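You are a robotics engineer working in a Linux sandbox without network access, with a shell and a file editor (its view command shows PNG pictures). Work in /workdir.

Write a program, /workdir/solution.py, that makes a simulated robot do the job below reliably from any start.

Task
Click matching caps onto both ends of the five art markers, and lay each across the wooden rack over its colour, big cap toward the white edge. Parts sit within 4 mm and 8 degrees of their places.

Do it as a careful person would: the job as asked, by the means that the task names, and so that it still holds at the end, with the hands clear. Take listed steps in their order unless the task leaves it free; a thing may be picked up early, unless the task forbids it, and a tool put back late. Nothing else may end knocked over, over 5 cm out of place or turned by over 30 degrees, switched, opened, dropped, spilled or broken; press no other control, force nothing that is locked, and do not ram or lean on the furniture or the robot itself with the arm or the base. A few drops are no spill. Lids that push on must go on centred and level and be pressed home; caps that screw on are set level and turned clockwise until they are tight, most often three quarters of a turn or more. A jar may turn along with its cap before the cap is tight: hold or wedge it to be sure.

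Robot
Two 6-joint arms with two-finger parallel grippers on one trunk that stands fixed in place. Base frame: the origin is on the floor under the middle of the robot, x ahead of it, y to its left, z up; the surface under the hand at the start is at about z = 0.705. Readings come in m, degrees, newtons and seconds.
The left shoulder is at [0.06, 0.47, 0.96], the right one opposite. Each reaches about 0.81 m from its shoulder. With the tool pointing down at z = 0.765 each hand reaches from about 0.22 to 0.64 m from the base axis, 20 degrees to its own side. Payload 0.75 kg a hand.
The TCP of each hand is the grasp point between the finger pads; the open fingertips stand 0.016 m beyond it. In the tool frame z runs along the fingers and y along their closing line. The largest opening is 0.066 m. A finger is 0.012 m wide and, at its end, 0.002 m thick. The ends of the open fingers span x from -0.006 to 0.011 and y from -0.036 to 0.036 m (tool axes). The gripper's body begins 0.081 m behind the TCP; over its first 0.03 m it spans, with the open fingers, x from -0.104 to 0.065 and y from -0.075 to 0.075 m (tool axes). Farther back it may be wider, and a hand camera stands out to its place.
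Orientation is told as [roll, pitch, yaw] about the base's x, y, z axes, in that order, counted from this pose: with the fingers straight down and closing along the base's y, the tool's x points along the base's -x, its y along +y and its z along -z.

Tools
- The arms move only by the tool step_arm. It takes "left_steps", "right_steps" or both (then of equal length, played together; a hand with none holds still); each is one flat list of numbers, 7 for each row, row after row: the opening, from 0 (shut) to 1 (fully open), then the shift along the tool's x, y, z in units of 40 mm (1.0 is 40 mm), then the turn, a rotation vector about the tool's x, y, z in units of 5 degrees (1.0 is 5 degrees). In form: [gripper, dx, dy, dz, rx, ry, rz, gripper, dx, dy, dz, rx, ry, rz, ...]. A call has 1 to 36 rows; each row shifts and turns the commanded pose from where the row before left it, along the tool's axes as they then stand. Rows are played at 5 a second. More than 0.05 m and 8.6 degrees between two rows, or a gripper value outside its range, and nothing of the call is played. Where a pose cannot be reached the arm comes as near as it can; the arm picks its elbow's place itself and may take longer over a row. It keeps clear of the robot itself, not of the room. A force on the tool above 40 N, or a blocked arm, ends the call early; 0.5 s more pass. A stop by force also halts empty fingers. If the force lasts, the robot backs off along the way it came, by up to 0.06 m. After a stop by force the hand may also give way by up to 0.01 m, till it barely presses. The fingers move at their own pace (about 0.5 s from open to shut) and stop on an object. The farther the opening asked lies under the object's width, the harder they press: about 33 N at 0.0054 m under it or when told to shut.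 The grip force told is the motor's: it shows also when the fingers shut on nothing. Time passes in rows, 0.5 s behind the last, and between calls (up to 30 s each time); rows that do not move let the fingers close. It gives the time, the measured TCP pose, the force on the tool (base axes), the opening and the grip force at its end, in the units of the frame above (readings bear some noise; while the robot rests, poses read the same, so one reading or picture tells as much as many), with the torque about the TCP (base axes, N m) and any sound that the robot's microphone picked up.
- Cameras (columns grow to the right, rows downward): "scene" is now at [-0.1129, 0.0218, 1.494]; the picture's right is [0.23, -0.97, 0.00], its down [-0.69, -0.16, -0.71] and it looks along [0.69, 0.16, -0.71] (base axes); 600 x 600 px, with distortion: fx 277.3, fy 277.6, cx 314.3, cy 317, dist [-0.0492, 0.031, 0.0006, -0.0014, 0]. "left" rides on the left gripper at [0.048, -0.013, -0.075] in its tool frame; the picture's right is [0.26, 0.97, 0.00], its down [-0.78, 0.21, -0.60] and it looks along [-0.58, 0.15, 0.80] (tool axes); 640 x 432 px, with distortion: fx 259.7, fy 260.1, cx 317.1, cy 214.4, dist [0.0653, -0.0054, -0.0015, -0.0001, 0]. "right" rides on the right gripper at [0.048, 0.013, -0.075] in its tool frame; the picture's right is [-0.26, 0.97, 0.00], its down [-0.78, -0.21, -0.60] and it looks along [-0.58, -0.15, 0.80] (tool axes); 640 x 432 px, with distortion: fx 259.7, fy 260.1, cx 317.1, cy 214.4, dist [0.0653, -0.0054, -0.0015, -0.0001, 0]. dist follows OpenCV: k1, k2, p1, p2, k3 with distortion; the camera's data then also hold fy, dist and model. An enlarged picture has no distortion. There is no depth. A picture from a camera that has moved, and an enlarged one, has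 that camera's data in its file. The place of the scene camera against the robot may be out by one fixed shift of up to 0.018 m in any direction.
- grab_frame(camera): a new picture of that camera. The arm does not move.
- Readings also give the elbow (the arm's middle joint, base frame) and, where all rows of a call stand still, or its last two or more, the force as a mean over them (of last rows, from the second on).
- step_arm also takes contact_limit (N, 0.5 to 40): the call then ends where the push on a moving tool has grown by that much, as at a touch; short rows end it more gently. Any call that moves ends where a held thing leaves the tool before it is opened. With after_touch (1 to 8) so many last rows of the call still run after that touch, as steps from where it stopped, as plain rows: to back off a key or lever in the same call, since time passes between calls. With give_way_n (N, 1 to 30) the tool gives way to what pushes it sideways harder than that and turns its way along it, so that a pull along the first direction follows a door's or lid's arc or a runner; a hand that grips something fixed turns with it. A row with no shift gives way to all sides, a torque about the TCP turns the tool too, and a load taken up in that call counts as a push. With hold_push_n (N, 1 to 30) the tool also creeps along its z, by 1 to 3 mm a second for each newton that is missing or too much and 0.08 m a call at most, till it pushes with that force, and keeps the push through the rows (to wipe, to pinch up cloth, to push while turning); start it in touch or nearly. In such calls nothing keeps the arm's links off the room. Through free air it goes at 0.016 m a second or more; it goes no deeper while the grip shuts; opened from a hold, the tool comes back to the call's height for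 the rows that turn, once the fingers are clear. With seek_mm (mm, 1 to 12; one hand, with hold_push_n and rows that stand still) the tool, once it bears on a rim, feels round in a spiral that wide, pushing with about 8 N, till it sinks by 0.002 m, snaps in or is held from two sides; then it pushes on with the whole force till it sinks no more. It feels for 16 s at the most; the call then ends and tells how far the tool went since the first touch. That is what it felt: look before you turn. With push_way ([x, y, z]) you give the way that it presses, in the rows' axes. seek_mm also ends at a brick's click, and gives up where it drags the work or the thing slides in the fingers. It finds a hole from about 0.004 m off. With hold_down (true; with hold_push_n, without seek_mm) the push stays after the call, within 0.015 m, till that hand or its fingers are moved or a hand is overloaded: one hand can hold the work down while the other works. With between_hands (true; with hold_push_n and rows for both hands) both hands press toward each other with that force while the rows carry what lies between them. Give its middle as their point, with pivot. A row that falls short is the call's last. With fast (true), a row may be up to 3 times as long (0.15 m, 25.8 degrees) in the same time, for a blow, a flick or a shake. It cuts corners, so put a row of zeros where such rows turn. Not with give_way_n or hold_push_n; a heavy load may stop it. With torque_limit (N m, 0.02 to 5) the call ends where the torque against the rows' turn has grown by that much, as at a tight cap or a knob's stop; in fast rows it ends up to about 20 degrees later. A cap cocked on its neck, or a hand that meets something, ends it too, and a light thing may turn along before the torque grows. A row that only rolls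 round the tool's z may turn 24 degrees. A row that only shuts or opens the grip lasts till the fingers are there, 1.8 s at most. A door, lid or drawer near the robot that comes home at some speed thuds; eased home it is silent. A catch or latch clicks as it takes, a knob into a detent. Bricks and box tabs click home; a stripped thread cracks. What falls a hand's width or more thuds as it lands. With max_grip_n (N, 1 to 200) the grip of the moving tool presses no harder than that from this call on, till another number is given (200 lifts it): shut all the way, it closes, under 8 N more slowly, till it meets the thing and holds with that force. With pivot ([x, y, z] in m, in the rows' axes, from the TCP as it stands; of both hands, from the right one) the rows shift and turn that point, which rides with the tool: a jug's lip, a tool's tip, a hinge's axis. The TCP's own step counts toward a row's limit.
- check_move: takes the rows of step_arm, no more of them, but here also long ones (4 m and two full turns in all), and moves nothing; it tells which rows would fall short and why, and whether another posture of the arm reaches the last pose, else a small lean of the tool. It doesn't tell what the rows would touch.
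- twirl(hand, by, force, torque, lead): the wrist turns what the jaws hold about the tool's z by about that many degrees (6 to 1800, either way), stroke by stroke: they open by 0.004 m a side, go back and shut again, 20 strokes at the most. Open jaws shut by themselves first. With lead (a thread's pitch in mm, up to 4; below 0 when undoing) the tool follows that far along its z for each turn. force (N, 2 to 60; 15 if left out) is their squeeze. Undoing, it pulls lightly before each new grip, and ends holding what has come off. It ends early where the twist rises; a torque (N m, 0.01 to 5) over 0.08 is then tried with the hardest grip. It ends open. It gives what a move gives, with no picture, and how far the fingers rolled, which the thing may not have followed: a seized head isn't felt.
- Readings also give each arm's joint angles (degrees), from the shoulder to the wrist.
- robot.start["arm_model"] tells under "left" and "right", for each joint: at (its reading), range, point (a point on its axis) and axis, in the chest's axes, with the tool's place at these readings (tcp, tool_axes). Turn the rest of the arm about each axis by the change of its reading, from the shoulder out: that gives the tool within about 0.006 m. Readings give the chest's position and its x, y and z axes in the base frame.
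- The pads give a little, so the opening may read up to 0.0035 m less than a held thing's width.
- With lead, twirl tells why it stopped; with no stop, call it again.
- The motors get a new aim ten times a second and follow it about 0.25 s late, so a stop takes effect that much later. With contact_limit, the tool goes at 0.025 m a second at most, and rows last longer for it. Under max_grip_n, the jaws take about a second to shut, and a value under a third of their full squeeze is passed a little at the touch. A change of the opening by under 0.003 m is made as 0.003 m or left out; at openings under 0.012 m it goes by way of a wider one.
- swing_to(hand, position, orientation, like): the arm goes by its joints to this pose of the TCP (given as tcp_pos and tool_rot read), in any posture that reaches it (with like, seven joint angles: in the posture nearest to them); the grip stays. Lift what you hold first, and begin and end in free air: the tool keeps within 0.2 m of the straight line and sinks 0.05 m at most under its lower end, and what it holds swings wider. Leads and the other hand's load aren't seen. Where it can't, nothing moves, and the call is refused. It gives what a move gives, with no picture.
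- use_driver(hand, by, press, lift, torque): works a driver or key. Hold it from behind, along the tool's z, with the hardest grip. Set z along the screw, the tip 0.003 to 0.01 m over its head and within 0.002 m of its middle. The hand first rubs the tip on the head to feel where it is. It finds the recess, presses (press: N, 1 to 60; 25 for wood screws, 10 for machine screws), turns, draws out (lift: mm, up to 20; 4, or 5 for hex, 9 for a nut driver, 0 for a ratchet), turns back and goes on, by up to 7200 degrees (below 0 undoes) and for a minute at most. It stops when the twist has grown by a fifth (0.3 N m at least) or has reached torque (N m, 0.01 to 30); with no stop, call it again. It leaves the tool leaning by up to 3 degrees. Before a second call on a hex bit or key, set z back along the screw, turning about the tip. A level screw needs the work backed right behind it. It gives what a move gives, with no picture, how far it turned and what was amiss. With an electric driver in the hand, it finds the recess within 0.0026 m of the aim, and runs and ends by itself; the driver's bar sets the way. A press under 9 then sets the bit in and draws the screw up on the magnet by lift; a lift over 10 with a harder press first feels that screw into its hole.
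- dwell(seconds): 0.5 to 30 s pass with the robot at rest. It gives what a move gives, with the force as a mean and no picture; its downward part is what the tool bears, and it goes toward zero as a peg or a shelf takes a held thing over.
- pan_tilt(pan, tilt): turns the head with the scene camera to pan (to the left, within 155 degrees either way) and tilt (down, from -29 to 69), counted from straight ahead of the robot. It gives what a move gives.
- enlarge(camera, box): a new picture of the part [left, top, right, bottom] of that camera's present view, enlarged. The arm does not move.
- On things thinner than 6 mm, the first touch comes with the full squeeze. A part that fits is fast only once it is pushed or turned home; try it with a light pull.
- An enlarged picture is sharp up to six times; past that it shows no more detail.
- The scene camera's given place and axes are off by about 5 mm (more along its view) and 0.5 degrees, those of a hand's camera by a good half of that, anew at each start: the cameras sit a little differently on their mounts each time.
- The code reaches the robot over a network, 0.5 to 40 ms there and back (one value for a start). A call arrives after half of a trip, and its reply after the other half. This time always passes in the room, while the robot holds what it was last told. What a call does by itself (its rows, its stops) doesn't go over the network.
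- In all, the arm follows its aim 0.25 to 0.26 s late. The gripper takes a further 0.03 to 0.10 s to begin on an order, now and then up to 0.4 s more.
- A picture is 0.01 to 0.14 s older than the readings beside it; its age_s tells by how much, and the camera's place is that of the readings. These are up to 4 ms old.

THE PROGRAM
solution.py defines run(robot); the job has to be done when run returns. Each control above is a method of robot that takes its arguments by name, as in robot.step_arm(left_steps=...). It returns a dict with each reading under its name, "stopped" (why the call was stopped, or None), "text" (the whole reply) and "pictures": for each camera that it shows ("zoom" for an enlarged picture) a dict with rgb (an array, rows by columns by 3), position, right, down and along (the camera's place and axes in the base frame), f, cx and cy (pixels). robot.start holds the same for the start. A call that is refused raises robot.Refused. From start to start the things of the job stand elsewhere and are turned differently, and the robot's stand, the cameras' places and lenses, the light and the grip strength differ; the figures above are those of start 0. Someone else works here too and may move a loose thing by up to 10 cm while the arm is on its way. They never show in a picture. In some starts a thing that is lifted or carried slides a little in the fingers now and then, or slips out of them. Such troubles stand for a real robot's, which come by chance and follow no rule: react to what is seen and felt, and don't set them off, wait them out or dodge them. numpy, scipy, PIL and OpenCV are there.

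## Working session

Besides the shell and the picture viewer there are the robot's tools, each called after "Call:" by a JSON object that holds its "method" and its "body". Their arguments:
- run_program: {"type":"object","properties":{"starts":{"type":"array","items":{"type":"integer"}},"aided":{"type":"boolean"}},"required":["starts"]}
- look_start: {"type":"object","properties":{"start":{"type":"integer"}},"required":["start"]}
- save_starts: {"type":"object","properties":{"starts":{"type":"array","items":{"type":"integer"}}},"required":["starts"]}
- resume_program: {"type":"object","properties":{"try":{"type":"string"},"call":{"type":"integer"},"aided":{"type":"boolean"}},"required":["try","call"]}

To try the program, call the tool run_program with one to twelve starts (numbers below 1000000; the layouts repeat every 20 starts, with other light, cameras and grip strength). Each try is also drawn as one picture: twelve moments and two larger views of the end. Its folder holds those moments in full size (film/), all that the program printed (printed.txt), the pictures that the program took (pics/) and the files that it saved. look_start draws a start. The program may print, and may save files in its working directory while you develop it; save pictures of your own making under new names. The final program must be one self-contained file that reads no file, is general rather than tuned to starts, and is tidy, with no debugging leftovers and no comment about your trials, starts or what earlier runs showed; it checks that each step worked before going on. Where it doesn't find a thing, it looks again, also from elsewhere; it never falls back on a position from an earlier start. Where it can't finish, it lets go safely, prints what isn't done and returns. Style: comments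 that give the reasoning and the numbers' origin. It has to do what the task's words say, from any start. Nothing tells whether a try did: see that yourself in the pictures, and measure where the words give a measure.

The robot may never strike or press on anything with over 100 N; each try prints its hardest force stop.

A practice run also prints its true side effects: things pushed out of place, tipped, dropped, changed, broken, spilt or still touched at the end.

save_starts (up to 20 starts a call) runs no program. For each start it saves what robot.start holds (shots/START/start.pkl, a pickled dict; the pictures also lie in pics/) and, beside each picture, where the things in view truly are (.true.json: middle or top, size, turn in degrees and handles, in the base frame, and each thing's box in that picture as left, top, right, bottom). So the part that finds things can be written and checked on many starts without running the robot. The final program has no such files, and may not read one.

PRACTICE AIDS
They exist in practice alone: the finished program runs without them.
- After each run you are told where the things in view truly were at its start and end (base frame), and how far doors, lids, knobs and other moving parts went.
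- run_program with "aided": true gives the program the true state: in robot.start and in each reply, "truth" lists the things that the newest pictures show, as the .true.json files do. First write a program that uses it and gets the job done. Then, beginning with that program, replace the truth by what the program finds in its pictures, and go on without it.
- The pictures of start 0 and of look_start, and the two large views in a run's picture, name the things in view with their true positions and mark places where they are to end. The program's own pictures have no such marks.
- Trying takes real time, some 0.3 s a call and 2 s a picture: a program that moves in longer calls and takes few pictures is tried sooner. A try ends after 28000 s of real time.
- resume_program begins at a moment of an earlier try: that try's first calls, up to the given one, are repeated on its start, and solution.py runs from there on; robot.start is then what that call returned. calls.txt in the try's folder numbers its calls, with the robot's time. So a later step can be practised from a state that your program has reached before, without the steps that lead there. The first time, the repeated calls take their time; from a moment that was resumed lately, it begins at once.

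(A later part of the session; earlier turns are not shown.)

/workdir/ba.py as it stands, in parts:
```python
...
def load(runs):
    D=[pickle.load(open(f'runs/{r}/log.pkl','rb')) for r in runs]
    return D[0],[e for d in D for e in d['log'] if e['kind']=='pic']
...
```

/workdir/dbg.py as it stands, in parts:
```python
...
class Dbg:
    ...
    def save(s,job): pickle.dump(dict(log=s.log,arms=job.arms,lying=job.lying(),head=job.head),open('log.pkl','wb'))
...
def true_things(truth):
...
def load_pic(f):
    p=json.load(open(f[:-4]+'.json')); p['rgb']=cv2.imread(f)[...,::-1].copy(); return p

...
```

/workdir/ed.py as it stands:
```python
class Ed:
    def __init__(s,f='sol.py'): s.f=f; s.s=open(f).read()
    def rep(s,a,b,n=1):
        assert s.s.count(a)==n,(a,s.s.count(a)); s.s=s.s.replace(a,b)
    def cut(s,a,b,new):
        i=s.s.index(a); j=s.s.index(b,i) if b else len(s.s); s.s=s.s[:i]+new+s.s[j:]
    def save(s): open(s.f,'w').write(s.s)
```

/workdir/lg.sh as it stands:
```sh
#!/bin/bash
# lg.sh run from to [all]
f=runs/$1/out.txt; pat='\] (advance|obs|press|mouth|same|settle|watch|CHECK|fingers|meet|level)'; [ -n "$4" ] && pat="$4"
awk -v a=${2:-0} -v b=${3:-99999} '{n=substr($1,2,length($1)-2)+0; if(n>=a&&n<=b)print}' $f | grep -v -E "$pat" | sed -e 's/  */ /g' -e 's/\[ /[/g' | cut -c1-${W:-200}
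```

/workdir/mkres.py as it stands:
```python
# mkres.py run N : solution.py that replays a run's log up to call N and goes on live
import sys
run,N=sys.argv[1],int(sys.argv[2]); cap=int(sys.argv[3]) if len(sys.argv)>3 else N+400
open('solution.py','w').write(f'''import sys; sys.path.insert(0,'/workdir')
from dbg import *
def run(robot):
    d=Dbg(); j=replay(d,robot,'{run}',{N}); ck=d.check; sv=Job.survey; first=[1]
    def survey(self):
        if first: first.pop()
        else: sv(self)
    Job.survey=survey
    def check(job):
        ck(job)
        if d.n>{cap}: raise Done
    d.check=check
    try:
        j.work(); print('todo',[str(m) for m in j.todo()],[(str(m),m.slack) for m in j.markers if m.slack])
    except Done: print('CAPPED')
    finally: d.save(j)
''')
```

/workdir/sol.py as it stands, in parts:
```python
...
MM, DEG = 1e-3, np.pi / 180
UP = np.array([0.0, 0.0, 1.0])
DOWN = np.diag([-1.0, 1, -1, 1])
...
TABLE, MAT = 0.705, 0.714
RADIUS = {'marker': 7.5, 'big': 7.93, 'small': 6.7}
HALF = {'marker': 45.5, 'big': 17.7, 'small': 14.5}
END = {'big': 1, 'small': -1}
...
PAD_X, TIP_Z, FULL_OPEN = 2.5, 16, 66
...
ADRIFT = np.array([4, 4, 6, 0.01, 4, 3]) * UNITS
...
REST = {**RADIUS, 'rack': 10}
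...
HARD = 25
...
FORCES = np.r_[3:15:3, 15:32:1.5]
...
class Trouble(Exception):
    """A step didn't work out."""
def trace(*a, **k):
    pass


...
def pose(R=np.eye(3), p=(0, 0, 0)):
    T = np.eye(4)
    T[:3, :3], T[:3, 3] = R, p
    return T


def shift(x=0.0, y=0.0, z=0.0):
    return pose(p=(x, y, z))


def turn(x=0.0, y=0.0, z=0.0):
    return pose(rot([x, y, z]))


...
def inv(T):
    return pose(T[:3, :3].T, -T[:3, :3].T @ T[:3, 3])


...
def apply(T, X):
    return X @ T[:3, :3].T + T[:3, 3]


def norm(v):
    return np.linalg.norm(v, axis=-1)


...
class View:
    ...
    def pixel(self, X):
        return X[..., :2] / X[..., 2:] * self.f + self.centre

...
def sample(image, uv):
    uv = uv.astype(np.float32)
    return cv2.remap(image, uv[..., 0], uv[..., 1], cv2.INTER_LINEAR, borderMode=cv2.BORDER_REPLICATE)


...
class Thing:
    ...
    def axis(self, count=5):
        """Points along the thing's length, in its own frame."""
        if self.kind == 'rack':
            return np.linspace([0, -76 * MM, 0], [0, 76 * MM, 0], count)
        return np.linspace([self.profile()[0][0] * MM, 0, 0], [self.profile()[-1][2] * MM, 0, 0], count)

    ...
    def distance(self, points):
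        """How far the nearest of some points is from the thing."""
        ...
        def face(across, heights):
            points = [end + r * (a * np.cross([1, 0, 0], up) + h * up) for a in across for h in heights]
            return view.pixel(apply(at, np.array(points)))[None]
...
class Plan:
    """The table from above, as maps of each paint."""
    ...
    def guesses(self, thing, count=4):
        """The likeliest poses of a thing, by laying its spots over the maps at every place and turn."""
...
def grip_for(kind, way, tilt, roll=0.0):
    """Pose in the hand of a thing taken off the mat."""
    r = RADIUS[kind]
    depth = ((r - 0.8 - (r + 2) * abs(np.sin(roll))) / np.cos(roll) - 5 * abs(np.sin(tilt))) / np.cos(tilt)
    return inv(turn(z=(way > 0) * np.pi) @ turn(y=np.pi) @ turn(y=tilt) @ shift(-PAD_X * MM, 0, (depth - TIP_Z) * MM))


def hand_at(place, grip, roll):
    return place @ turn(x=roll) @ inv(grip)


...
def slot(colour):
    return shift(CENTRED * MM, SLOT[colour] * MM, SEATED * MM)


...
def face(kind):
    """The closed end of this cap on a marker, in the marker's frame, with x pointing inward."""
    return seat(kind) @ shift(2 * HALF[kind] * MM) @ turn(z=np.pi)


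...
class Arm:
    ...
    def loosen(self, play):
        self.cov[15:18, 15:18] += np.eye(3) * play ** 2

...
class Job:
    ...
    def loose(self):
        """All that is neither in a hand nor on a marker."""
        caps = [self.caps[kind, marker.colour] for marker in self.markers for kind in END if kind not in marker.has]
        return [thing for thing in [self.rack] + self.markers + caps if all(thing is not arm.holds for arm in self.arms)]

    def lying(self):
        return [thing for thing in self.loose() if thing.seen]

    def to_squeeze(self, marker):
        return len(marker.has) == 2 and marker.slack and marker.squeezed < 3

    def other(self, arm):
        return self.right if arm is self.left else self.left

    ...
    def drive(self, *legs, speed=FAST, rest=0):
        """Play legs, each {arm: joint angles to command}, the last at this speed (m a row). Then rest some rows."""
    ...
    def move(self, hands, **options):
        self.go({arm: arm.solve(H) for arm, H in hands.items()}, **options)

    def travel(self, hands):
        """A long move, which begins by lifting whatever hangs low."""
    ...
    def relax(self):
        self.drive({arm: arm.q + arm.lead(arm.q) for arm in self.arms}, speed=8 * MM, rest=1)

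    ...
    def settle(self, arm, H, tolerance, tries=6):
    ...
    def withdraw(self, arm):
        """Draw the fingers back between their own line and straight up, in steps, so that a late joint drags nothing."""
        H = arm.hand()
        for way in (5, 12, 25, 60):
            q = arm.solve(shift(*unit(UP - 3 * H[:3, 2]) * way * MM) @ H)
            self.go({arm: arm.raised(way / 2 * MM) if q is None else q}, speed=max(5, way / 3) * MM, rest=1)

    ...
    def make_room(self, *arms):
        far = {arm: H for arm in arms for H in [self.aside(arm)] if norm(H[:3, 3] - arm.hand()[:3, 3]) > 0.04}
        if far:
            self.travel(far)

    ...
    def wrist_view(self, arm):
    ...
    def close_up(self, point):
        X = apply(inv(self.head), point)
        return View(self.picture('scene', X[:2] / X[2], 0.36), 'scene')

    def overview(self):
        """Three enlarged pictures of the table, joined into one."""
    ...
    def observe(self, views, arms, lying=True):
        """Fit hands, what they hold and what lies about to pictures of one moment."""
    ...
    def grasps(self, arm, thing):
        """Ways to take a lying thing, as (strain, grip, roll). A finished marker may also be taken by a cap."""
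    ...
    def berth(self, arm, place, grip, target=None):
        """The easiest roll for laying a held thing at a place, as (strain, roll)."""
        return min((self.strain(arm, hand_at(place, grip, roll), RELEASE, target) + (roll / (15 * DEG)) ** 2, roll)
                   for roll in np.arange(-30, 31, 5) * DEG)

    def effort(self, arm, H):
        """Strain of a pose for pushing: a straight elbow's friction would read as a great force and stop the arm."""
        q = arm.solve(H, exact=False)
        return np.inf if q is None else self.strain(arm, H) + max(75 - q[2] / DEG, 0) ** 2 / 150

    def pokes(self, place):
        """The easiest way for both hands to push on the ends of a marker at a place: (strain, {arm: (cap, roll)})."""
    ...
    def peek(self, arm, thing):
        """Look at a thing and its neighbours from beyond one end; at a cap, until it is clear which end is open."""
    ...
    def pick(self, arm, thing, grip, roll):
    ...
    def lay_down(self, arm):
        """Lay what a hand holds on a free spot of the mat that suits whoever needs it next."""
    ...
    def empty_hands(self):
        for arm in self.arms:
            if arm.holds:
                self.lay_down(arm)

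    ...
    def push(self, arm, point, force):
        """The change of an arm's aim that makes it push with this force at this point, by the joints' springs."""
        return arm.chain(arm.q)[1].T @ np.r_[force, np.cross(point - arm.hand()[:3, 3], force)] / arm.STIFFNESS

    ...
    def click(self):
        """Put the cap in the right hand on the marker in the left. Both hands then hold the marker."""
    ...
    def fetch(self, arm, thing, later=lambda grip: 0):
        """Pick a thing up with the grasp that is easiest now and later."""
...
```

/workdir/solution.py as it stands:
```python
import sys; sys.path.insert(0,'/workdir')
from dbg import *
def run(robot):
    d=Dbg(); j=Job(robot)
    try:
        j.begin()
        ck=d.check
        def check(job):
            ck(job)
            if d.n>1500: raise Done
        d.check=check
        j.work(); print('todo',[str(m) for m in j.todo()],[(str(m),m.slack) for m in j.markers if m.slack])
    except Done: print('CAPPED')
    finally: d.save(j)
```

```bash
cd /workdir && cat > e11.py <<'E'
from ed import Ed
e=Ed()
e.cut("def poke(place, roll):","class Arm:",'''def footing(marker):
    """The cap to stand a marker on, a clicked one if it has one, and the grip for that, with the camera toward this cap."""
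    low = min(END, key=lambda kind: kind in marker.slack)
    return low, grip_for('marker', END[low], 25 * DEG)


def standing(place, low, rise):
    """Pose of a marker that rises from the rim of this cap along the x axis of a place on the mat."""
    return place @ shift(z=RADIUS[low] * np.cos(rise) * MM) @ turn(y=-rise) @ inv(face(low))


def poke(top, holder, lean, spin):
    """Pose of a shut hand whose fingertips press down on a point, leaning away from the hand that holds the marker."""
    away = np.arctan2(holder[1, 2], holder[0, 2])
    return shift(*top) @ turn(z=away) @ turn(y=lean) @ turn(z=spin) @ DOWN @ shift(*-TIP)


''')
e.rep("PAD_X, TIP_Z, FULL_OPEN = 2.5, 16, 66\n","PAD_X, TIP_Z, FULL_OPEN = 2.5, 16, 66\nTIP = np.array([PAD_X, 0, TIP_Z]) * MM\n")
e.rep("        self.has, self.slack = set(), set()\n","        self.has, self.slack = set(), set()\n")
e.rep("marker.slack and marker.squeezed < 3","marker.slack and marker.squeezed < 2")
e.rep('''        picture, = reply['pictures'].values()
''','''        self.snaps += str(reply.get('heard')).count('snap')
        picture, = reply['pictures'].values()
''')
e.cut("    def pokes(self, place):","    # ------------------------------------------------------------ handling",'''    def places(self):
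        """Spots and headings all over the part of the mat that the things came from."""
        low, high = self.mat
        for x, y, yaw in product(np.linspace(low[0], high[0], 9), np.linspace(low[1], high[1], 31), range(0, 360, 30)):
            yield shift(x, y, MAT) @ turn(z=yaw * DEG)

    def room_for(self, points):
        """How far some points are from all that lies about, or lay there when it was last seen."""
        return min(thing.distance(points) for thing in self.loose() if thing.pose is not None)

    def raising(self, marker, low):
        """The easiest way to stand the marker in the left hand upright where the right can press on it:
        its poses on the way, the left hand's roll, and the right hand's lean and spin.
        A loose lower cap would fall off in the air, so then the marker rises with that cap close to the mat."""
        left, right = self.arms
        rises, options = np.arange(10 if low in marker.slack else 50, 91, 20) * DEG, []
        for place in self.places():
            stages = [standing(place, low, rise) for rise in rises]
            gap = self.room_for(apply(stages[0], marker.axis(15))) / MM
            for roll in np.array([-30, 0, 30] if gap > 14 else []) * DEG:
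                hands = [hand_at(at, left.grip, roll) for at in stages]
                if self.strain(left, hands[-1]) < HARD:
                    top = place[:3, 3] + UP * 2 * sum(HALF.values()) * MM
                    strain, *stance = min((self.effort(right, poke(top, hands[-1], lean, spin)) + lean / (15 * DEG), lean, spin)
                                          for lean, spin in product((15 * DEG, 30 * DEG), (-90 * DEG, 90 * DEG)))
                    if strain < HARD:
                        strain += max(self.strain(left, H, 2 * RADIUS['marker']) for H in hands) + max(30 - gap, 0) ** 2 / 100
                        options.append((strain + (roll / (30 * DEG)) ** 2, stages, roll, stance))
        strain, *plan = min(options, key=first, default=[np.inf])
        trace('raising', len(options), round(strain, 1), plan and (plan[0][-1][:3, 3], plan[0][0][:2, 0] * -END[low], plan[1] / DEG, np.array(plan[2]) / DEG))
        if strain > 2 * HARD:
            raise Trouble(f'there is no room to stand the {marker} up')
        return plan

''')
e.cut("        thing, (low, high), options = arm.holds, self.mat, []","        strain, roll, place = min(((rank",'''        thing, (low, high), options = arm.holds, self.mat, []
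        taker = self.right if thing.kind in END else self.left if len(thing.has) < 2 or thing.slack else self.other(arm)
        grip = footing(thing)[1] if self.to_squeeze(thing) else grip_for(thing.kind, 1, 0)
        for place in self.places():
            place = shift(z=REST[thing.kind] * MM) @ place
            points = apply(place, thing.axis(15))
            if np.maximum(low - points, points - high)[:, :2].max() < 10 * MM and (gap := self.room_for(points)) > 14 * MM:
                now, later = self.strain(arm, hand_at(place, arm.grip, 0)) / 4, self.strain(taker, hand_at(place, grip, 0)) / 4
                options.append((min(now, 5) + min(later, HARD) + max(35 - gap / MM, 0) ** 2 / 100
                                + norm(place[:3, 3] - arm.hand()[:3, 3]), place))
''')
e.cut("    def squeeze(self, marker):","    # ------------------------------------------------------------ the job",'''    def press_down(self, marker, low, stance):
        """Push ever harder on the upright marker's top with the right hand's shut fingertips, until its loose caps click."""
        left, right = self.arms
        high, = set(END) - {low}

        def top():
            return (left.hand() @ left.grip @ face(high))[:3, 3]

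        def above(gap):
            return poke(top() + UP * gap * MM, left.hand(), *stance)
        right.opening = 0
        self.travel({right: above(60)})
        self.observe([self.wrist_view(right)], [right])
        for gap in (35, 14):
            self.settle(right, above(gap), (2, 2, 3))
            for arm in self.arms:
                arm.loosen(MM)
            self.observe([self.wrist_view(arm) for arm in self.arms], self.arms)
        for gap in (6, 1):
            self.settle(right, above(gap), (1.2, 1.2, 2))
        aim = top()
        try:
            for more in np.diff(FORCES, prepend=0):
                tip = apply(right.hand(), TIP)
                stray = (tip - aim) / MM
                trace('poke', more, stray, (top() - aim) / MM, self.reply['left_contact_force'], self.reply['right_contact_force'])
                if self.snaps >= len(marker.slack) or norm(stray / [7, 7, 14]) > 1:
                    break
                self.drive({right: right.aim + self.push(right, tip, np.r_[-0.3 * stray[:2], -more])}, speed=3 * MM, rest=1)
        finally:
            self.relax()
            self.withdraw(right)

    def squeeze(self, marker):
        """Click home caps that are too stiff for the fingers' friction: stand the marker on the mat and press on its top."""
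        left, right = self.arms
        low, grip = footing(marker)
        strain, roll = self.berth(left, marker.pose, grip, marker)
        trace('squeeze', str(marker), low, strain, roll / DEG)
        if strain > HARD:
            arm = min(self.arms, key=lambda arm: self.grasps(arm, marker)[0][0])
            self.fetch(arm, marker)
            return self.lay_down(arm)
        if marker.play is ADRIFT:
            self.peek(left, marker)
        self.pick(left, marker, grip, roll)
        self.snaps, marker.squeezed = 0, marker.squeezed + 1
        stages, roll, stance = self.raising(marker, low)

        def hand(at, height):
            return shift(z=height * MM) @ hand_at(at, left.grip, roll)
        self.travel({left: hand(stages[0], 60)})
        self.observe([self.wrist_view(left)], [left])
        for at in stages:
            self.move({left: hand(at, 6)}, speed=10 * MM, rest=1)
        for _ in range(3):
            with suppress(Trouble):
                self.observe([self.wrist_view(left), self.close_up(stages[-1][:3, 3])], [left])
                self.settle(left, hand(stages[-1], 0), (3, 3, 1.5))
                self.press_down(marker, low, stance)
            self.make_room(right)
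            if self.snaps >= len(marker.slack):
                marker.slack = set()
                break
        for at in stages[::-1]:
            self.move({left: hand(at, 8)}, speed=10 * MM, rest=1)

''')
e.rep('''            return self.empty_hands() if left.holds or right.holds else self.squeeze(marker)
''','''            if left.holds or right.holds:
                return self.empty_hands()
            self.squeeze(marker)
            if not left.holds:
                return
''')
e.save()
E
python3 e11.py && python3 --version && cat > tq.py <<'E'
# offline feasibility of standing a marker up, all layouts, several states of progress
from dbg import *
import sys
class R: Refused=KeyError
out=[]
sol.trace=lambda k,*a: out.append(a) if k=='raising' else None
for s in map(int,sys.argv[1:]):
    st=pickle.load(open(f'shots/{s}/start.pkl','rb')); r=R(); r.start=st
    truth=json.load(open(glob.glob(f'shots/{s}/pics/*scene*.true.json')[0])); truth=truth['things'] if isinstance(truth,dict) else truth
    for done in (0,2,4):
      for slack in ({'small'},{'big'},{'big','small'}):
        j=Job(r); T={str(t):t for t in true_things(truth)}
        for t in j.loose(): t.pose,t.seen=T[str(t)].pose,True
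        parts=np.vstack([apply(t.pose,t.axis(2)) for t in j.lying() if t is not j.rack]); j.mat=parts.min(0),parts.max(0)
        order=sorted(j.markers,key=j.urgency,reverse=True)
        for m in order[:done]: m.has={'big','small'}; m.pose=j.rack.pose@slot(m.colour); j.rack.has.add(m.colour)
        m=order[done]; m.has={'big','small'}; m.slack=slack; low,grip=footing(m); j.left.holds,j.left.grip=m,grip
        t=time.time()
        try: j.raising(m,low)
        except Trouble as e: pass
        print(s,done,slack,*out[-1],round(time.time()-t,1),flush=True)
E
nproc; ls shots/0/pics; for s in 0 5 7 12; do python3 tq.py $s > q$s.txt & done; wait; cat q0.txt q5.txt q7.txt q12.txt
```

```text
Python 3.13.15
2
000_left.json
000_left.png
000_left.true.json
000_right.json
000_right.png
000_right.true.json
000_scene.json
000_scene.png
000_scene.true.json
0 0 {'small'} 568 1.0 (array([ 0.31, -0.02,  0.79]), array([-0.32, -0.56]), np.float64(0.0), array([ 15., -90.])) 10.8
0 0 {'big'} 546 1.0 (array([ 0.31, -0.02,  0.79]), array([-0.32, -0.56]), np.float64(0.0), array([ 15., -90.])) 8.4
0 0 {'big', 'small'} 336 2.1 (array([0.34, 0.08, 0.79]), array([-0.49, -0.85]), np.float64(0.0), array([30., 90.])) 6.4
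0 2 {'small'} 595 1.0 (array([ 0.31, -0.02,  0.79]), array([-0.32, -0.56]), np.float64(0.0), array([ 15., -90.])) 9.7
0 2 {'big'} 569 1.0 (array([ 0.31, -0.02,  0.79]), array([-0.32, -0.56]), np.float64(0.0), array([ 15., -90.])) 10.7
0 2 {'big', 'small'} 435 2.1 (array([0.34, 0.08, 0.79]), array([-0.49, -0.85]), np.float64(0.0), array([30., 90.])) 9.1
0 4 {'small'} 688 1.0 (array([ 0.31, -0.06,  0.79]), array([ 0.  , -0.64]), np.float64(0.0), array([ 15., -90.])) 12.0
0 4 {'big'} 651 1.0 (array([ 0.31, -0.06,  0.79]), array([ 0.  , -0.64]), np.float64(0.0), array([ 15., -90.])) 12.0
0 4 {'big', 'small'} 677 2.1 (array([0.34, 0.08, 0.79]), array([-0.49, -0.85]), np.float64(0.0), array([30., 90.])) 10.6
5 0 {'small'} 576 1.1 (array([0.31, 0.03, 0.79]), array([-0.32, -0.56]), np.float64(0.0), array([15., 90.])) 11.6
5 0 {'big'} 565 1.1 (array([0.31, 0.03, 0.79]), array([-0.32, -0.56]), np.float64(0.0), array([15., 90.])) 12.3
5 0 {'small', 'big'} 341 2.3 (array([0.34, 0.09, 0.79]), array([-0.49, -0.85]), np.float64(0.0), array([30., 90.])) 9.1
5 2 {'small'} 650 1.0 (array([ 0.31, -0.05,  0.79]), array([-0.32, -0.56]), np.float64(0.0), array([ 15., -90.])) 12.9
5 2 {'big'} 637 1.0 (array([ 0.31, -0.05,  0.79]), array([-0.32, -0.56]), np.float64(0.0), array([ 15., -90.])) 12.8
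5 2 {'small', 'big'} 486 2.2 (array([0.34, 0.07, 0.79]), array([-0.49, -0.85]), np.float64(0.0), array([ 30., -90.])) 11.3
5 4 {'small'} 814 1.0 (array([ 0.31, -0.05,  0.79]), array([-0.32, -0.56]), np.float64(0.0), array([ 15., -90.])) 14.0
5 4 {'big'} 793 1.0 (array([ 0.31, -0.05,  0.79]), array([-0.32, -0.56]), np.float64(0.0), array([ 15., -90.])) 9.2
5 4 {'small', 'big'} 808 2.2 (array([0.34, 0.07, 0.79]), array([-0.49, -0.85]), np.float64(0.0), array([ 30., -90.])) 6.8
7 0 {'small'} 366 1.4 (array([ 0.39, -0.01,  0.79]), array([ 0.  , -0.64]), np.float64(0.0), array([ 15., -90.])) 9.3
7 0 {'big'} 361 1.4 (array([ 0.39, -0.01,  0.79]), array([ 0.  , -0.64]), np.float64(0.0), array([ 15., -90.])) 9.3
7 0 {'small', 'big'} 137 7.5 (array([0.45, 0.03, 0.79]), array([-0.85, -0.49]), np.float64(-29.999999999999996), array([ 30., -90.])) 6.8
7 2 {'small'} 385 1.0 (array([ 0.3 , -0.05,  0.79]), array([-0.32, -0.56]), np.float64(0.0), array([ 15., -90.])) 10.2
7 2 {'big'} 380 1.0 (array([ 0.3 , -0.05,  0.79]), array([-0.32, -0.56]), np.float64(0.0), array([ 15., -90.])) 9.2
7 2 {'small', 'big'} 237 5.7 (array([0.42, 0.01, 0.79]), array([-0.85, -0.49]), np.float64(-29.999999999999996), array([ 30., -90.])) 8.4
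7 4 {'small'} 560 1.0 (array([ 0.3 , -0.05,  0.79]), array([-0.32, -0.56]), np.float64(0.0), array([ 15., -90.])) 11.0
7 4 {'big'} 544 1.0 (array([ 0.3 , -0.05,  0.79]), array([-0.32, -0.56]), np.float64(0.0), array([ 15., -90.])) 10.4
7 4 {'small', 'big'} 556 4.2 (array([ 0.42, -0.01,  0.79]), array([-0.85, -0.49]), np.float64(-29.999999999999996), array([ 15., -90.])) 12.0
12 0 {'small'} 890 1.0 (array([ 0.25, -0.07,  0.79]), array([-0.32, -0.56]), np.float64(0.0), array([ 15., -90.])) 14.4
12 0 {'big'} 871 1.0 (array([ 0.25, -0.07,  0.79]), array([-0.32, -0.56]), np.float64(0.0), array([ 15., -90.])) 13.1
12 0 {'big', 'small'} 654 2.2 (array([0.34, 0.07, 0.79]), array([-0.49, -0.85]), np.float64(0.0), array([ 30., -90.])) 12.0
12 2 {'small'} 967 1.0 (array([ 0.25, -0.07,  0.79]), array([-0.32, -0.56]), np.float64(0.0), array([ 15., -90.])) 14.2
12 2 {'big'} 942 1.0 (array([ 0.25, -0.07,  0.79]), array([-0.32, -0.56]), np.float64(0.0), array([ 15., -90.])) 14.2
12 2 {'big', 'small'} 814 2.2 (array([0.34, 0.07, 0.79]), array([-0.49, -0.85]), np.float64(0.0), array([ 30., -90.])) 13.4
12 4 {'small'} 1016 1.0 (array([ 0.25, -0.07,  0.79]), array([-0.32, -0.56]), np.float64(0.0), array([ 15., -90.])) 11.2
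12 4 {'big'} 984 1.0 (array([ 0.25, -0.07,  0.79]), array([-0.32, -0.56]), np.float64(0.0), array([ 15., -90.])) 6.5
12 4 {'big', 'small'} 995 2.2 (array([0.34, 0.07, 0.79]), array([-0.49, -0.85]), np.float64(0.0), array([ 30., -90.])) 7.2
```

```bash
cd /workdir && python3 -c "
import cv2,numpy as np
ims=[cv2.resize(cv2.imread(f'shots/{s}/pics/000_scene.png')[200:460,100:580],None,fx=1.3,fy=1.3,interpolation=cv2.INTER_CUBIC) for s in (0,5,7,12,3,14)]
cv2.imwrite('m.png',np.vstack([np.hstack(ims[i:i+2]) for i in (0,2,4)]))"
```

```text
(no output)
```

View /workdir/m.png

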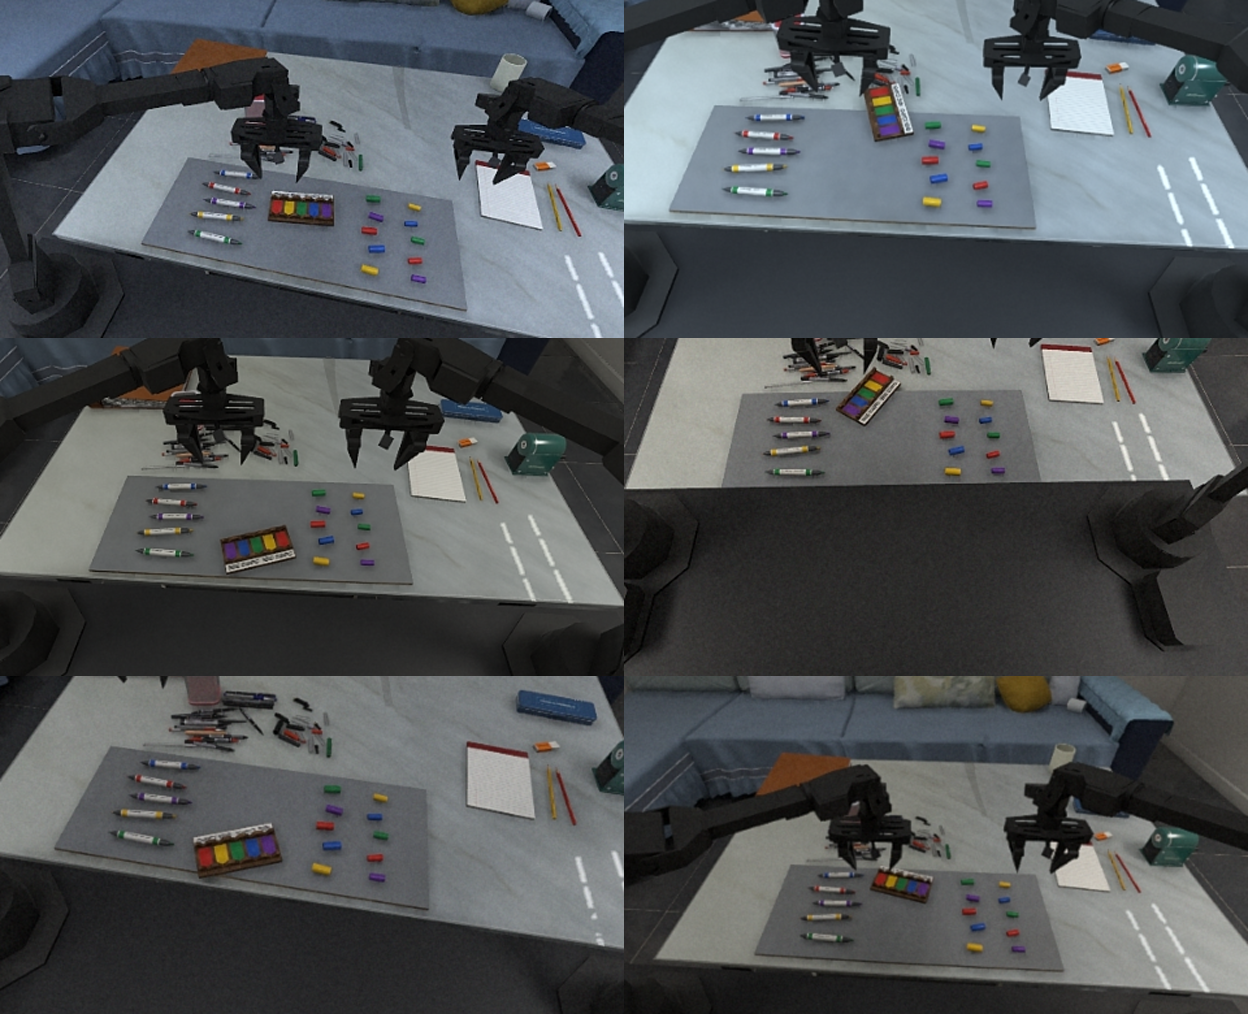

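```bash
cd /workdir && ls runs/029_start7/ck* && sed -n 385,392p runs/029_start7/calls.txt | cut -c1-150; python3 mkres.py 029_start7 387 520
```

```text
runs/029_start7/ck162.pkl
runs/029_start7/ck304.pkl
runs/029_start7/ck413.pkl
runs/029_start7/ck419.pkl
runs/029_start7/ck425.pkl
runs/029_start7/ck431.pkl
runs/029_start7/ck437.pkl
runs/029_start7/ck443.pkl
runs/029_start7/ck449.pkl
runs/029_start7/ck455.pkl
runs/029_start7/ck461.pkl
runs/029_start7/ck467.pkl
runs/029_start7/ck475.pkl
runs/029_start7/ck483.pkl
runs/029_start7/ck520.pkl
runs/029_start7/ck654.pkl
runs/029_start7/ck787.pkl
runs/029_start7/ck9.pkl
385 566.6 s step_arm
386 567.7 s step_arm
387 569.9 s step_arm
388 571.6 s step_arm
389 572.7 s step_arm
390 574.3 s step_arm
391 575.6 s step_arm
392 576.9 s step_arm
```

Call:
{"method": "resume_program", "body": {"try": "029_start7", "call": 387, "aided": true}}

```text
start 7: the program ran to its end; ended at 959 s after 176 calls; force stops 0; side effects: none; picture: runs/032_start7/film.png
truly, at the start (base frame, m): wooden marker rack middle [0.341, 0.086, 0.726], turned -162.0 degrees; red art marker middle [0.466, 0.318, 0.721], turned 78.0 degrees; yellow art marker middle [0.376, 0.312, 0.721], turned 87.0 degrees; green art marker middle [0.315, 0.296, 0.721], turned 79.0 degrees; blue art marker middle [0.524, 0.304, 0.721], turned 85.0 degrees; purple art marker middle [0.422, 0.292, 0.721], turned 83.0 degrees; big red art marker cap middle [0.419, -0.061, 0.722], turned 83.0 degrees; small red art marker cap middle [0.361, -0.169, 0.721], turned 105.0 degrees; big yellow art marker cap middle [0.313, -0.067, 0.722], turned 73.0 degrees; small yellow art marker cap middle [0.519, -0.172, 0.721], turned 81.0 degrees; big green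 art marker cap middle [0.522, -0.064, 0.722], turned 86.0 degrees; small green art marker cap middle [0.418, -0.178, 0.721], turned 85.0 degrees; big blue art marker cap middle [0.372, -0.081, 0.722], turned 93.0 degrees; small blue art marker cap middle [0.464, -0.163, 0.721], turned 100.0 degrees; big purple art marker cap middle [0.464, -0.075, 0.722], turned 69.0 degrees; small purple art marker cap middle [0.317, -0.176, 0.721], turned 89.0 degrees
truly, at the end (base frame, m): wooden marker rack middle [0.341, 0.086, 0.726], turned -162.0 degrees; red art marker middle [0.355, 0.023, 0.738], turned 70.0 degrees; yellow art marker middle [0.344, 0.054, 0.738], turned -70.0 degrees; green art marker middle [0.335, 0.084, 0.738], turned -72.0 degrees; blue art marker middle [0.524, 0.304, 0.721], turned 82.0 degrees; purple art marker middle [0.422, 0.292, 0.721], turned 80.0 degrees; big red art marker cap middle [0.309, 0.009, 0.738], turned -72.0 degrees; small red art marker cap middle [0.426, 0.047, 0.738], turned 108.0 degrees; big yellow art marker cap middle [0.299, 0.039, 0.738], turned -72.0 degrees; small yellow art marker cap middle [0.416, 0.077, 0.738], turned 108.0 degrees; big green art marker cap middle [0.289, 0.069, 0.738], turned -72.0 degrees; small green art marker cap middle [0.406, 0.107, 0.738], turned 108.0 degrees; big blue art marker cap middle [0.372, -0.081, 0.723], turned 19.0 degrees; small blue art marker cap middle [0.464, -0.163, 0.721], turned -3.0 degrees; big purple art marker cap middle [0.464, -0.075, 0.723], turned -4.0 degrees; small purple art marker cap middle [0.317, -0.176, 0.721], turned -14.0 degrees
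CAPPED
```

```bash
cd /workdir && W=230 ./lg.sh 032_start7 387 570 'same|advance|press|watch' | head -90
```

```text
[387] clicked small green cap 0 True -6.4
[394] plan big green cap right 1.5 tilt 15 way 1 roll -10
[398] obs right [0.04 0.67 0.89 -0.02 -0.02 0.1 ] hits 153 173
[398] sight big green cap 1.0 [0.23 0.47 0. -0. -0. -0.17]
[400] settle right 1 [0.04 0.41 0.53] [-0.13 -0.05 -0.03]
[404] obs right [0.36 -0.04 0.06 0.05 0.05 -0.07] <big green cap> [-0.65 0.01 0.65 1.41 0.28] r52/62 hits 221 257
[404] meet 0.7 [0.36, -0.04, 0]
[417] settle left 1 [-1.46 1.37 -0.07] [-0.07 -0.05 0.31]
[417] settle right 0 [-0.77 -1.48 1.48] [0.29 0.09 -0. ]
[423] obs left [0.46 0.19 0.48 0.12 0.16 0.01] right [-0.21 0.3 -0.8 -0.07 0.07 0.15] <green marker> [1.04 0.28 0.24 4.97 0.03] l93/132 r7/41 s109/196 <big green cap> [0.26 -0.25 0.25 -3.21 -0.37] r39/55 s21/75 hits 1251 2289
[423] stage [36.02 1.05 -6.29] [-3.21 -5.05]
[423] obs left [0.16 -0.25 0.63 0.02 -0.07 0.06] right [0.2 -0.06 0.27 -0. 0. -0. ] <green marker> [0.17 -0.07 -0.33 0.22 -0.03] l105/132 r6/42 s109/196 <big green cap> [0.1 0.05 -0.22 -0. -0.12] r39/56 s22/75 hits 281 501
[430] obs left [0.52 0.51 0.24 0.01 -0.11 0.07] right [-0.85 -0.3 -0.74 -0. -0. 0.01] <green marker> [0.14 -0.1 -0.22 0.2 -0.07] l111/134 r31/64 s105/196 <big green cap> [-1.32 -0.05 1.24 2.28 -0.1 ] r44/58 s9/75 hits 300 527
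[439] obs left [-0.28 -0.46 -0.03 0.01 -0.12 0.04] right [-0.18 0.07 0.32 0.01 -0.03 -0.02] <green marker> [0.05 0. -0.17 0.33 0.22] l98/124 r49/85 s97/196 <big green cap> [0.24 0.05 -0.23 -0.27 -0.03] r39/55 s8/75 hits 291 535
[445] SOUND snap
[446] clicked big green cap 1 False 0.3
[451] lay_down green marker 345 0.23492873282835128 0.0 (array([0.47, 0.16, 0.72]), array([-0., -1.]))
[464] obs left [0.15 -0.6 -0.01 0.04 -0.07 0.11] <green marker> [-0.29 -0.09 0.12 -1.05 -0.18] l108/132 hits 165 250
[466] settle left 1 [0.02 -0.61 -0.94] [-0.09 0.15 -0.15]
[468] settle left 2 [-0.2 0.53 0.52] [0.47 0.54 0.09]
[479] stances 0.8 0.59
[479] CHECKPOINT
[479] misfit [0.6 0.38 66.03 inf inf]
[479] squeeze green marker big 0.0 0.0
[484] obs left [0.68 -0.86 -0.28 -0.02 -0.01 -0.05] hits 244 295
[484] sight green marker 0.91 [-0.13 -0.32 0. -0. -0. -0.42]
[487] settle left 2 [0.57 0.79 0.2 ] [0.22 -0.19 0.18]
[491] obs left [0.15 0.45 0.42 -0.17 0.02 0.03] <green marker> [-0.33 0.21 0.01 -1.16 -0.26] l109/155 hits 540 702
[491] raising 423 1.0 (array([0.3 , -0.06, 0.79]), array([0. , -0.64]), np.float64(0.0), array([15., -90.]))
[499] obs left [0.14 0.06 0.14 0.02 -0.12 0.1 ] <green marker> [-0.13 -0.06 -0.16 2.11 0.13] l94/147 hits 238 334
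[506] obs left [0.02 0.38 0.6 -0.13 -0.01 0.05] <green marker> [0.16 -0.01 0.11 -0.71 0.27] l88/137 s139/205 hits 817 1576
[508] settle left 2 [-0.31 1.3 0.03] [-0.47 0.83 -0.11]
[512] obs right [-0.49 -0.55 -0.32 0.06 0.23 0.02] hits 345 556
[513] settle right 1 [-1.38 -0.42 -1.37] [0.01 0.08 0.23]
[515] obs left [0.44 0.4 0.36 0.03 -0. 0.06] right [-0.56 -0.17 0.87 -0.18 0.04 -0.12] <green marker> [0.02 0.07 -0.39 -0.36 0.21] l99/146 r111/180 hits 657 1000
[516] settle right 1 [-0.71 -0.55 -1.11] [-0.09 0.06 0.03]
[518] obs left [0.1 -0.07 -0.28 -0. -0. 0.04] right [-0.27 -0.33 -0.6 -0.07 -0.04 0.01] <green marker> [-0.03 0.03 0.25 -0.04 -0. ] l98/143 r120/180 hits 671 1053
[519] settle right 1 [-0.05 0.49 0.78] [-0.18 -0.02 0.14]
[520] settle right 1 [0.47 -0.23 -1.42] [0.2 0.33 0.19]
[520] poke 3.0 [0.46 -0.1 2.36] [0. 0. 0.] [1.0, -0.6, -2.5] [6.5, 8.0, 2.1]
[521] poke 3.0 [0.08 0.27 0.91] [-0.22 0.14 -1.07] [0.4, 0.0, -4.4] [8.0, 11.5, 5.7]
[522] poke 3.0 [-0.24 -0.11 0.52] [-0.31 0.15 -1.78] [0.9, 0.3, -4.2] [6.5, 8.8, 6.5]
[523] poke 3.0 [-0.54 -0.88 -0.13] [-0.68 0.39 -2.32] [0.2, -0.9, -3.7] [3.4, 1.4, 5.7]
[524] poke 3.0 [-1.21 -1.28 -0.55] [-1.46 0.18 -2.63] [-0.2, -0.9, -3.9] [3.6, 6.3, 8.8]
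[525] poke 1.5 [-1.28 -1.16 -0.83] [-1.59 0.06 -2.85] [0.1, -1.7, -3.7] [5.7, 6.9, 13.6]
[526] poke 1.5 [-1.07 -1.26 -1.03] [-1.56 0.15 -2.94] [-0.5, -0.8, -3.0] [3.8, 5.3, 13.4]
[527] poke 1.5 [-1.28 -1.46 -1.03] [-1.81 0.05 -3.05] [-0.3, -0.8, -3.1] [-0.1, 0.7, 12.6]
[528] poke 1.5 [-1.4 -1.45 -1.03] [-1.91 0.05 -3.05] [-0.1, -0.4, -2.9] [2.9, 5.9, 15.4]
[529] poke 1.5 [-1.37 -1.57 -1.14] [-1.91 0.05 -3.05] [0.0, -1.0, -4.5] [2.0, 1.9, 15.2]
[530] poke 1.5 [-1.47 -1.57 -1.14] [-2.01 -0.05 -3.05] [-1.3, -0.5, -4.0] [3.4, 4.9, 17.6]
[531] SOUND snap
[531] poke 1.5 [-1.93 -1.35 -2.12] [-2.25 -0.24 -3.02] [0.2, -1.7, -4.9] [5.4, 8.6, 20.6]
[542] shelve left 0.0 0.0
[547] obs left [0.51 -0.73 1.15 -0.1 -0.3 -0.03] <green marker> [-0.13 0.02 0.28 0.87 -0.14] l121/156 hits 536 886
[547] sight rack 0.58 [-0.25 0.08 -1.22 0.15 -0.03 0.12]
[550] settle left 2 [-0.23 0.69 1.32] [0.59 -0.63 0.1 ]
[552] settle left 2 [-0.06 -0.32 0.15] [-0.01 -0.12 0.12]
[563] stances 0.76 0.64
[563] CHECKPOINT
```

View /workdir/runs/032_start7/film.png

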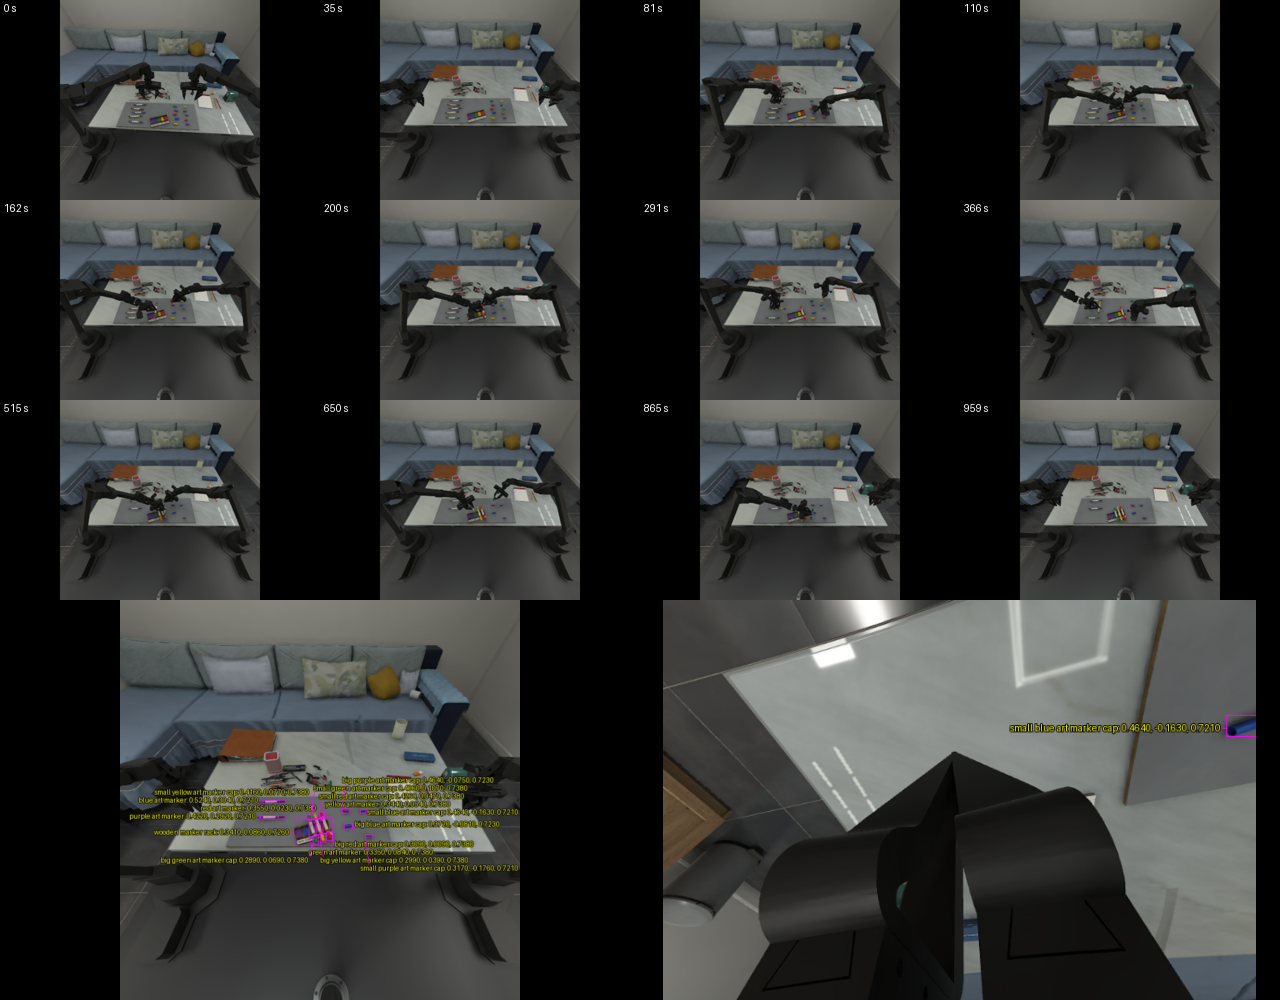

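```bash
cd /workdir && ls runs/030_start7 runs/030_start7/pics | head -120 | tr '\n' ' '; echo; W=220 ./lg.sh 030_start7 470 700 'same|obs|settle' | head -50; tail -5 runs/030_start7/calls.txt
```

```text
runs/030_start7: calls.txt ck304.pkl ck474.pkl ck528.pkl ck561.pkl film film.png fits log.pkl out.txt pics printed.txt solution.py  runs/030_start7/pics: 447_right.json 447_right.png 465_left.json 465_left.png 466_right.json 466_right.png 467_zoom.json 467_zoom.png 472_left.json 472_left.png 473_right.json 473_right.png 474_zoom.json 474_zoom.png 481_left.json 481_left.png 482_right.json 482_right.png 483_zoom.json 483_zoom.png 507_left.json 507_left.png 520_zoom.json 520_zoom.png 521_zoom.json 521_zoom.png 522_zoom.json 522_zoom.png 527_left.json 527_left.png 532_right.json 532_right.png 575_zoom.json 575_zoom.png 576_zoom.json 576_zoom.png 577_zoom.json 577_zoom.png 581_left.json 581_left.png 584_left.json 584_left.png 587_left.json 587_left.png 590_left.json 590_left.png 595_right.json 595_right.png 598_right.json 598_right.png 601_right.json 601_right.png 604_right.json 604_right.png 610_zoom.json 610_zoom.png 611_zoom.json 611_zoom.png 612_zoom.json 612_zoom.png 
[474] stances 0.8 0.6
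[474] CHECKPOINT
[474] misfit [0.61 0.39 56.46 inf inf]
[474] squeeze green marker 6.997056470124865 [('big', 0), ('small', -20)]
[479] sight green marker 0.9 [-0.26 0.14 0.01 0. -0.01 0.8 ]
[484] sight green marker 0.92 [-0.77 0.79 -0. 0. -0. 0.57]
[496] poke left 3.0 [-3.17 2.07 0.27] [-0.9, 3.8, -1.0]
[496] poke right 3.0 [-1.34 -0.85 0.11] [-1.1, -4.5, 1.0]
[497] poke left 3.0 [4.61 -2.82 1.46] [-1.3, 1.6, -0.4]
[497] poke right 3.0 [6.74 6.78 0.83] [-2.8, -3.0, 0.6]
[498] poke left 3.0 [7.48 -3.45 2.32] [-9.6, 4.7, 0.7]
[498] poke right 3.0 [8.63 5.63 2.72] [-5.9, -5.7, 0.1]
[499] poke left 3.0 [10.6 -3.17 3.51] [-0.4, 1.2, 0.0]
[499] poke right 3.0 [9.11 4.36 3.68] [-6.1, -6.2, -0.4]
[500] poke left 3.0 [13.52 -3.77 4.33] [-8.4, 6.0, 1.0]
[500] poke right 3.0 [9.6 3.43 5.02] [-6.7, -7.1, -0.4]
[501] poke left 1.5 [16.1 -3.16 5.82] [-9.4, 5.9, 1.6]
[501] poke right 1.5 [9.99 2.59 5.96] [-6.1, -8.9, 1.7]
[502] poke left 1.5 [16.62 -3.44 6.16] [-5.6, 3.7, 1.9]
[502] poke right 1.5 [11.88 1.4 7.66] [-4.3, -5.2, 2.4]
[503] poke left 1.5 [17.41 -2.05 6.57] [-4.7, 2.1, 2.9]
[503] poke right 1.5 [11.49 1.98 7.09] [-7.2, -8.2, 3.9]
[504] poke left 1.5 [18.91 -0.73 6.62] [-2.1, 0.9, 2.4]
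[504] poke right 1.5 [11.06 2.13 5.58] [2.7, 1.4, 4.9]
[505] poke left 1.5 [18.8 -1.75 6.18] [-4.8, 2.8, 4.2]
[505] poke right 1.5 [9.88 4.51 1.71] [-4.5, -5.1, 4.5]
[506] poke left 1.5 [19.81 -3.11 4.38] [4.4, -1.8, 4.6]
[506] poke right 1.5 [9.49 4.85 1.17] [-7.8, -8.7, 5.6]
[507] poke left 1.5 [19.39 -4.45 2.24] [-1.1, 2.5, 5.4]
[507] poke right 1.5 [8.44 3.58 0.75] [-9.2, -10.1, 6.1]
[508] poke left 1.5 [19.39 -4.55 2.04] [-8.7, 6.1, 5.7]
[508] poke right 1.5 [8.87 1.96 2.29] [-12.1, -10.7, 5.5]
[509] poke left 1.5 [19.59 -4.24 2.04] [-9.3, 5.4, 5.5]
[509] poke right 1.5 [9.08 1.64 2.43] [-11.1, -11.7, 6.7]
[510] poke left 1.5 [21.45 -2.23 3.67] [-5.0, 2.0, 4.5]
[510] poke right 1.5 [9.26 1.21 2.24] [-8.5, -10.2, 6.3]
[511] poke left 1.5 [21.35 -2.06 3.68] [-9.2, 4.8, 5.2]
[511] poke right 1.5 [9.05 1. 1.54] [-10.6, -13.3, 6.6]
[528] stances 0.8 0.58
[528] locate green marker [0.05 0.1 0.1 0.1 0.1 0.1 0.1 0.1 0.1 ] False [521.97 -439.81 721.5 ] moved [-517.83 -56.07 0.14 -0. 0.02 -4.53]
[528] CHECKPOINT
[528] misfit [0.6 0.38 inf inf inf]
[531] locate green marker [0.05 0.11 0.11 0.08 0.08 0. 0. 0.04 0.04] False [532.52 481.69 721.5 ] moved [403.73 -53.97 -0.12 0.01 0.01 91.81]
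[534] locate green marker [0.05 0.02 0.02 0. 0. 0.12 0.13 0. 0. ] False [380.01 480.95 721.5 ] moved [400.9 98.51 -0.12 0.01 0.01 91.38]
[537] locate green marker [0.06 0.08 0.11 0.15 0.16 0.01 0.01 0. 0. ] False [694.04 17.9 721.5 ] moved [-57.8 -221.84 0.01 0.02 0.01 121.99]
[540] locate green marker [0.05 0.06 0.06 0.06 0.05 0.07 0.07 0.08 0.08] False [628.66 -37. 721.5 ] moved [-113.59 -157.22 0.02 -0.03 0. -159.04]
[545] locate green marker [0.05 0.01 0.01 0.01 0.01 0. 0. 0.01 0.01] False [473.01 78.74 721.51] moved [0. 0. 0. 0. 0. 0.]
[548] locate green marker [0.05 0. 0. 0. 0. 0. 0. 0. 0. ] False [473.01 78.74 721.51] moved [0. 0. 0. 0. 0. 0.]
[551] locate green marker [0.06 0.07 0.07 0.08 0.08 0.07 0.06 0.09 0.07] False [637.94 -42.91 721.5 ] moved [-119.38 -166.59 0.03 0. 0.02 27.62]
[554] locate green marker [0.08 0.08 0.08 0.07 0.06 0.05 0.06 0.08 0.08] False [615.53 -46.08 721.5 ] moved [-122.85 -144.22 0.03 -0. 0.02 -10.01]
557 913.2 s swing_to
558 913.9 s swing_to
559 913.9 s enlarge
560 914.0 s enlarge
561 914.0 s enlarge
```

```bash
cd /workdir && cat > gq.py <<'E'
from dbg import *
run='030_start7'; j=pickle.load(open(f'runs/{run}/ck528.pkl','rb'))
tiles=[load_pic(f'runs/{run}/pics/{n}_zoom.png') for n in (575,576,577)]
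j.picture=lambda *a,it=iter(tiles):next(it); v=j.overview()
plan=Plan(v,j.head); m=[m for m in j.markers if m.colour=='green'][0]
print(m.has,m.slack,m.pose[:3,3])
for g in plan.guesses(m,8): print(g[:3,3],g[:2,0])
top=sample(v.raw,v.pixel(apply(inv(j.head),plan.points)))[...,::-1]
a=[np.clip(top*1.6,0,255).astype(np.uint8)]+[cv2.cvtColor((plan.maps[k]*255).astype(np.uint8),cv2.COLOR_GRAY2BGR) for k in('green','white')]
a=[x[::-1,::-1] for x in a]
im=np.hstack(a); crop=np.clip(v.raw[50:500,400:1150,::-1]*1.6,0,255).astype(np.uint8)
cv2.imwrite('m.png',np.vstack([im,cv2.resize(crop,None,fx=2,fy=2)]))
E
python3 gq.py
```

```text
{'small', 'big'} {'small'} [0.47 0.08 0.72]
[ 0.52 -0.44  0.72] [0.1  0.99]
[ 0.52 -0.42  0.72] [0.1  0.99]
[ 0.53 -0.41  0.72] [0.1  0.99]
[ 0.53 -0.39  0.72] [0.1  0.99]
[ 0.54 -0.45  0.72] [0.67 0.74]
[ 0.54 -0.43  0.72] [0.41 0.91]
[ 0.54 -0.41  0.72] [0.59 0.81]
[ 0.54 -0.38  0.72] [0.5  0.87]
```

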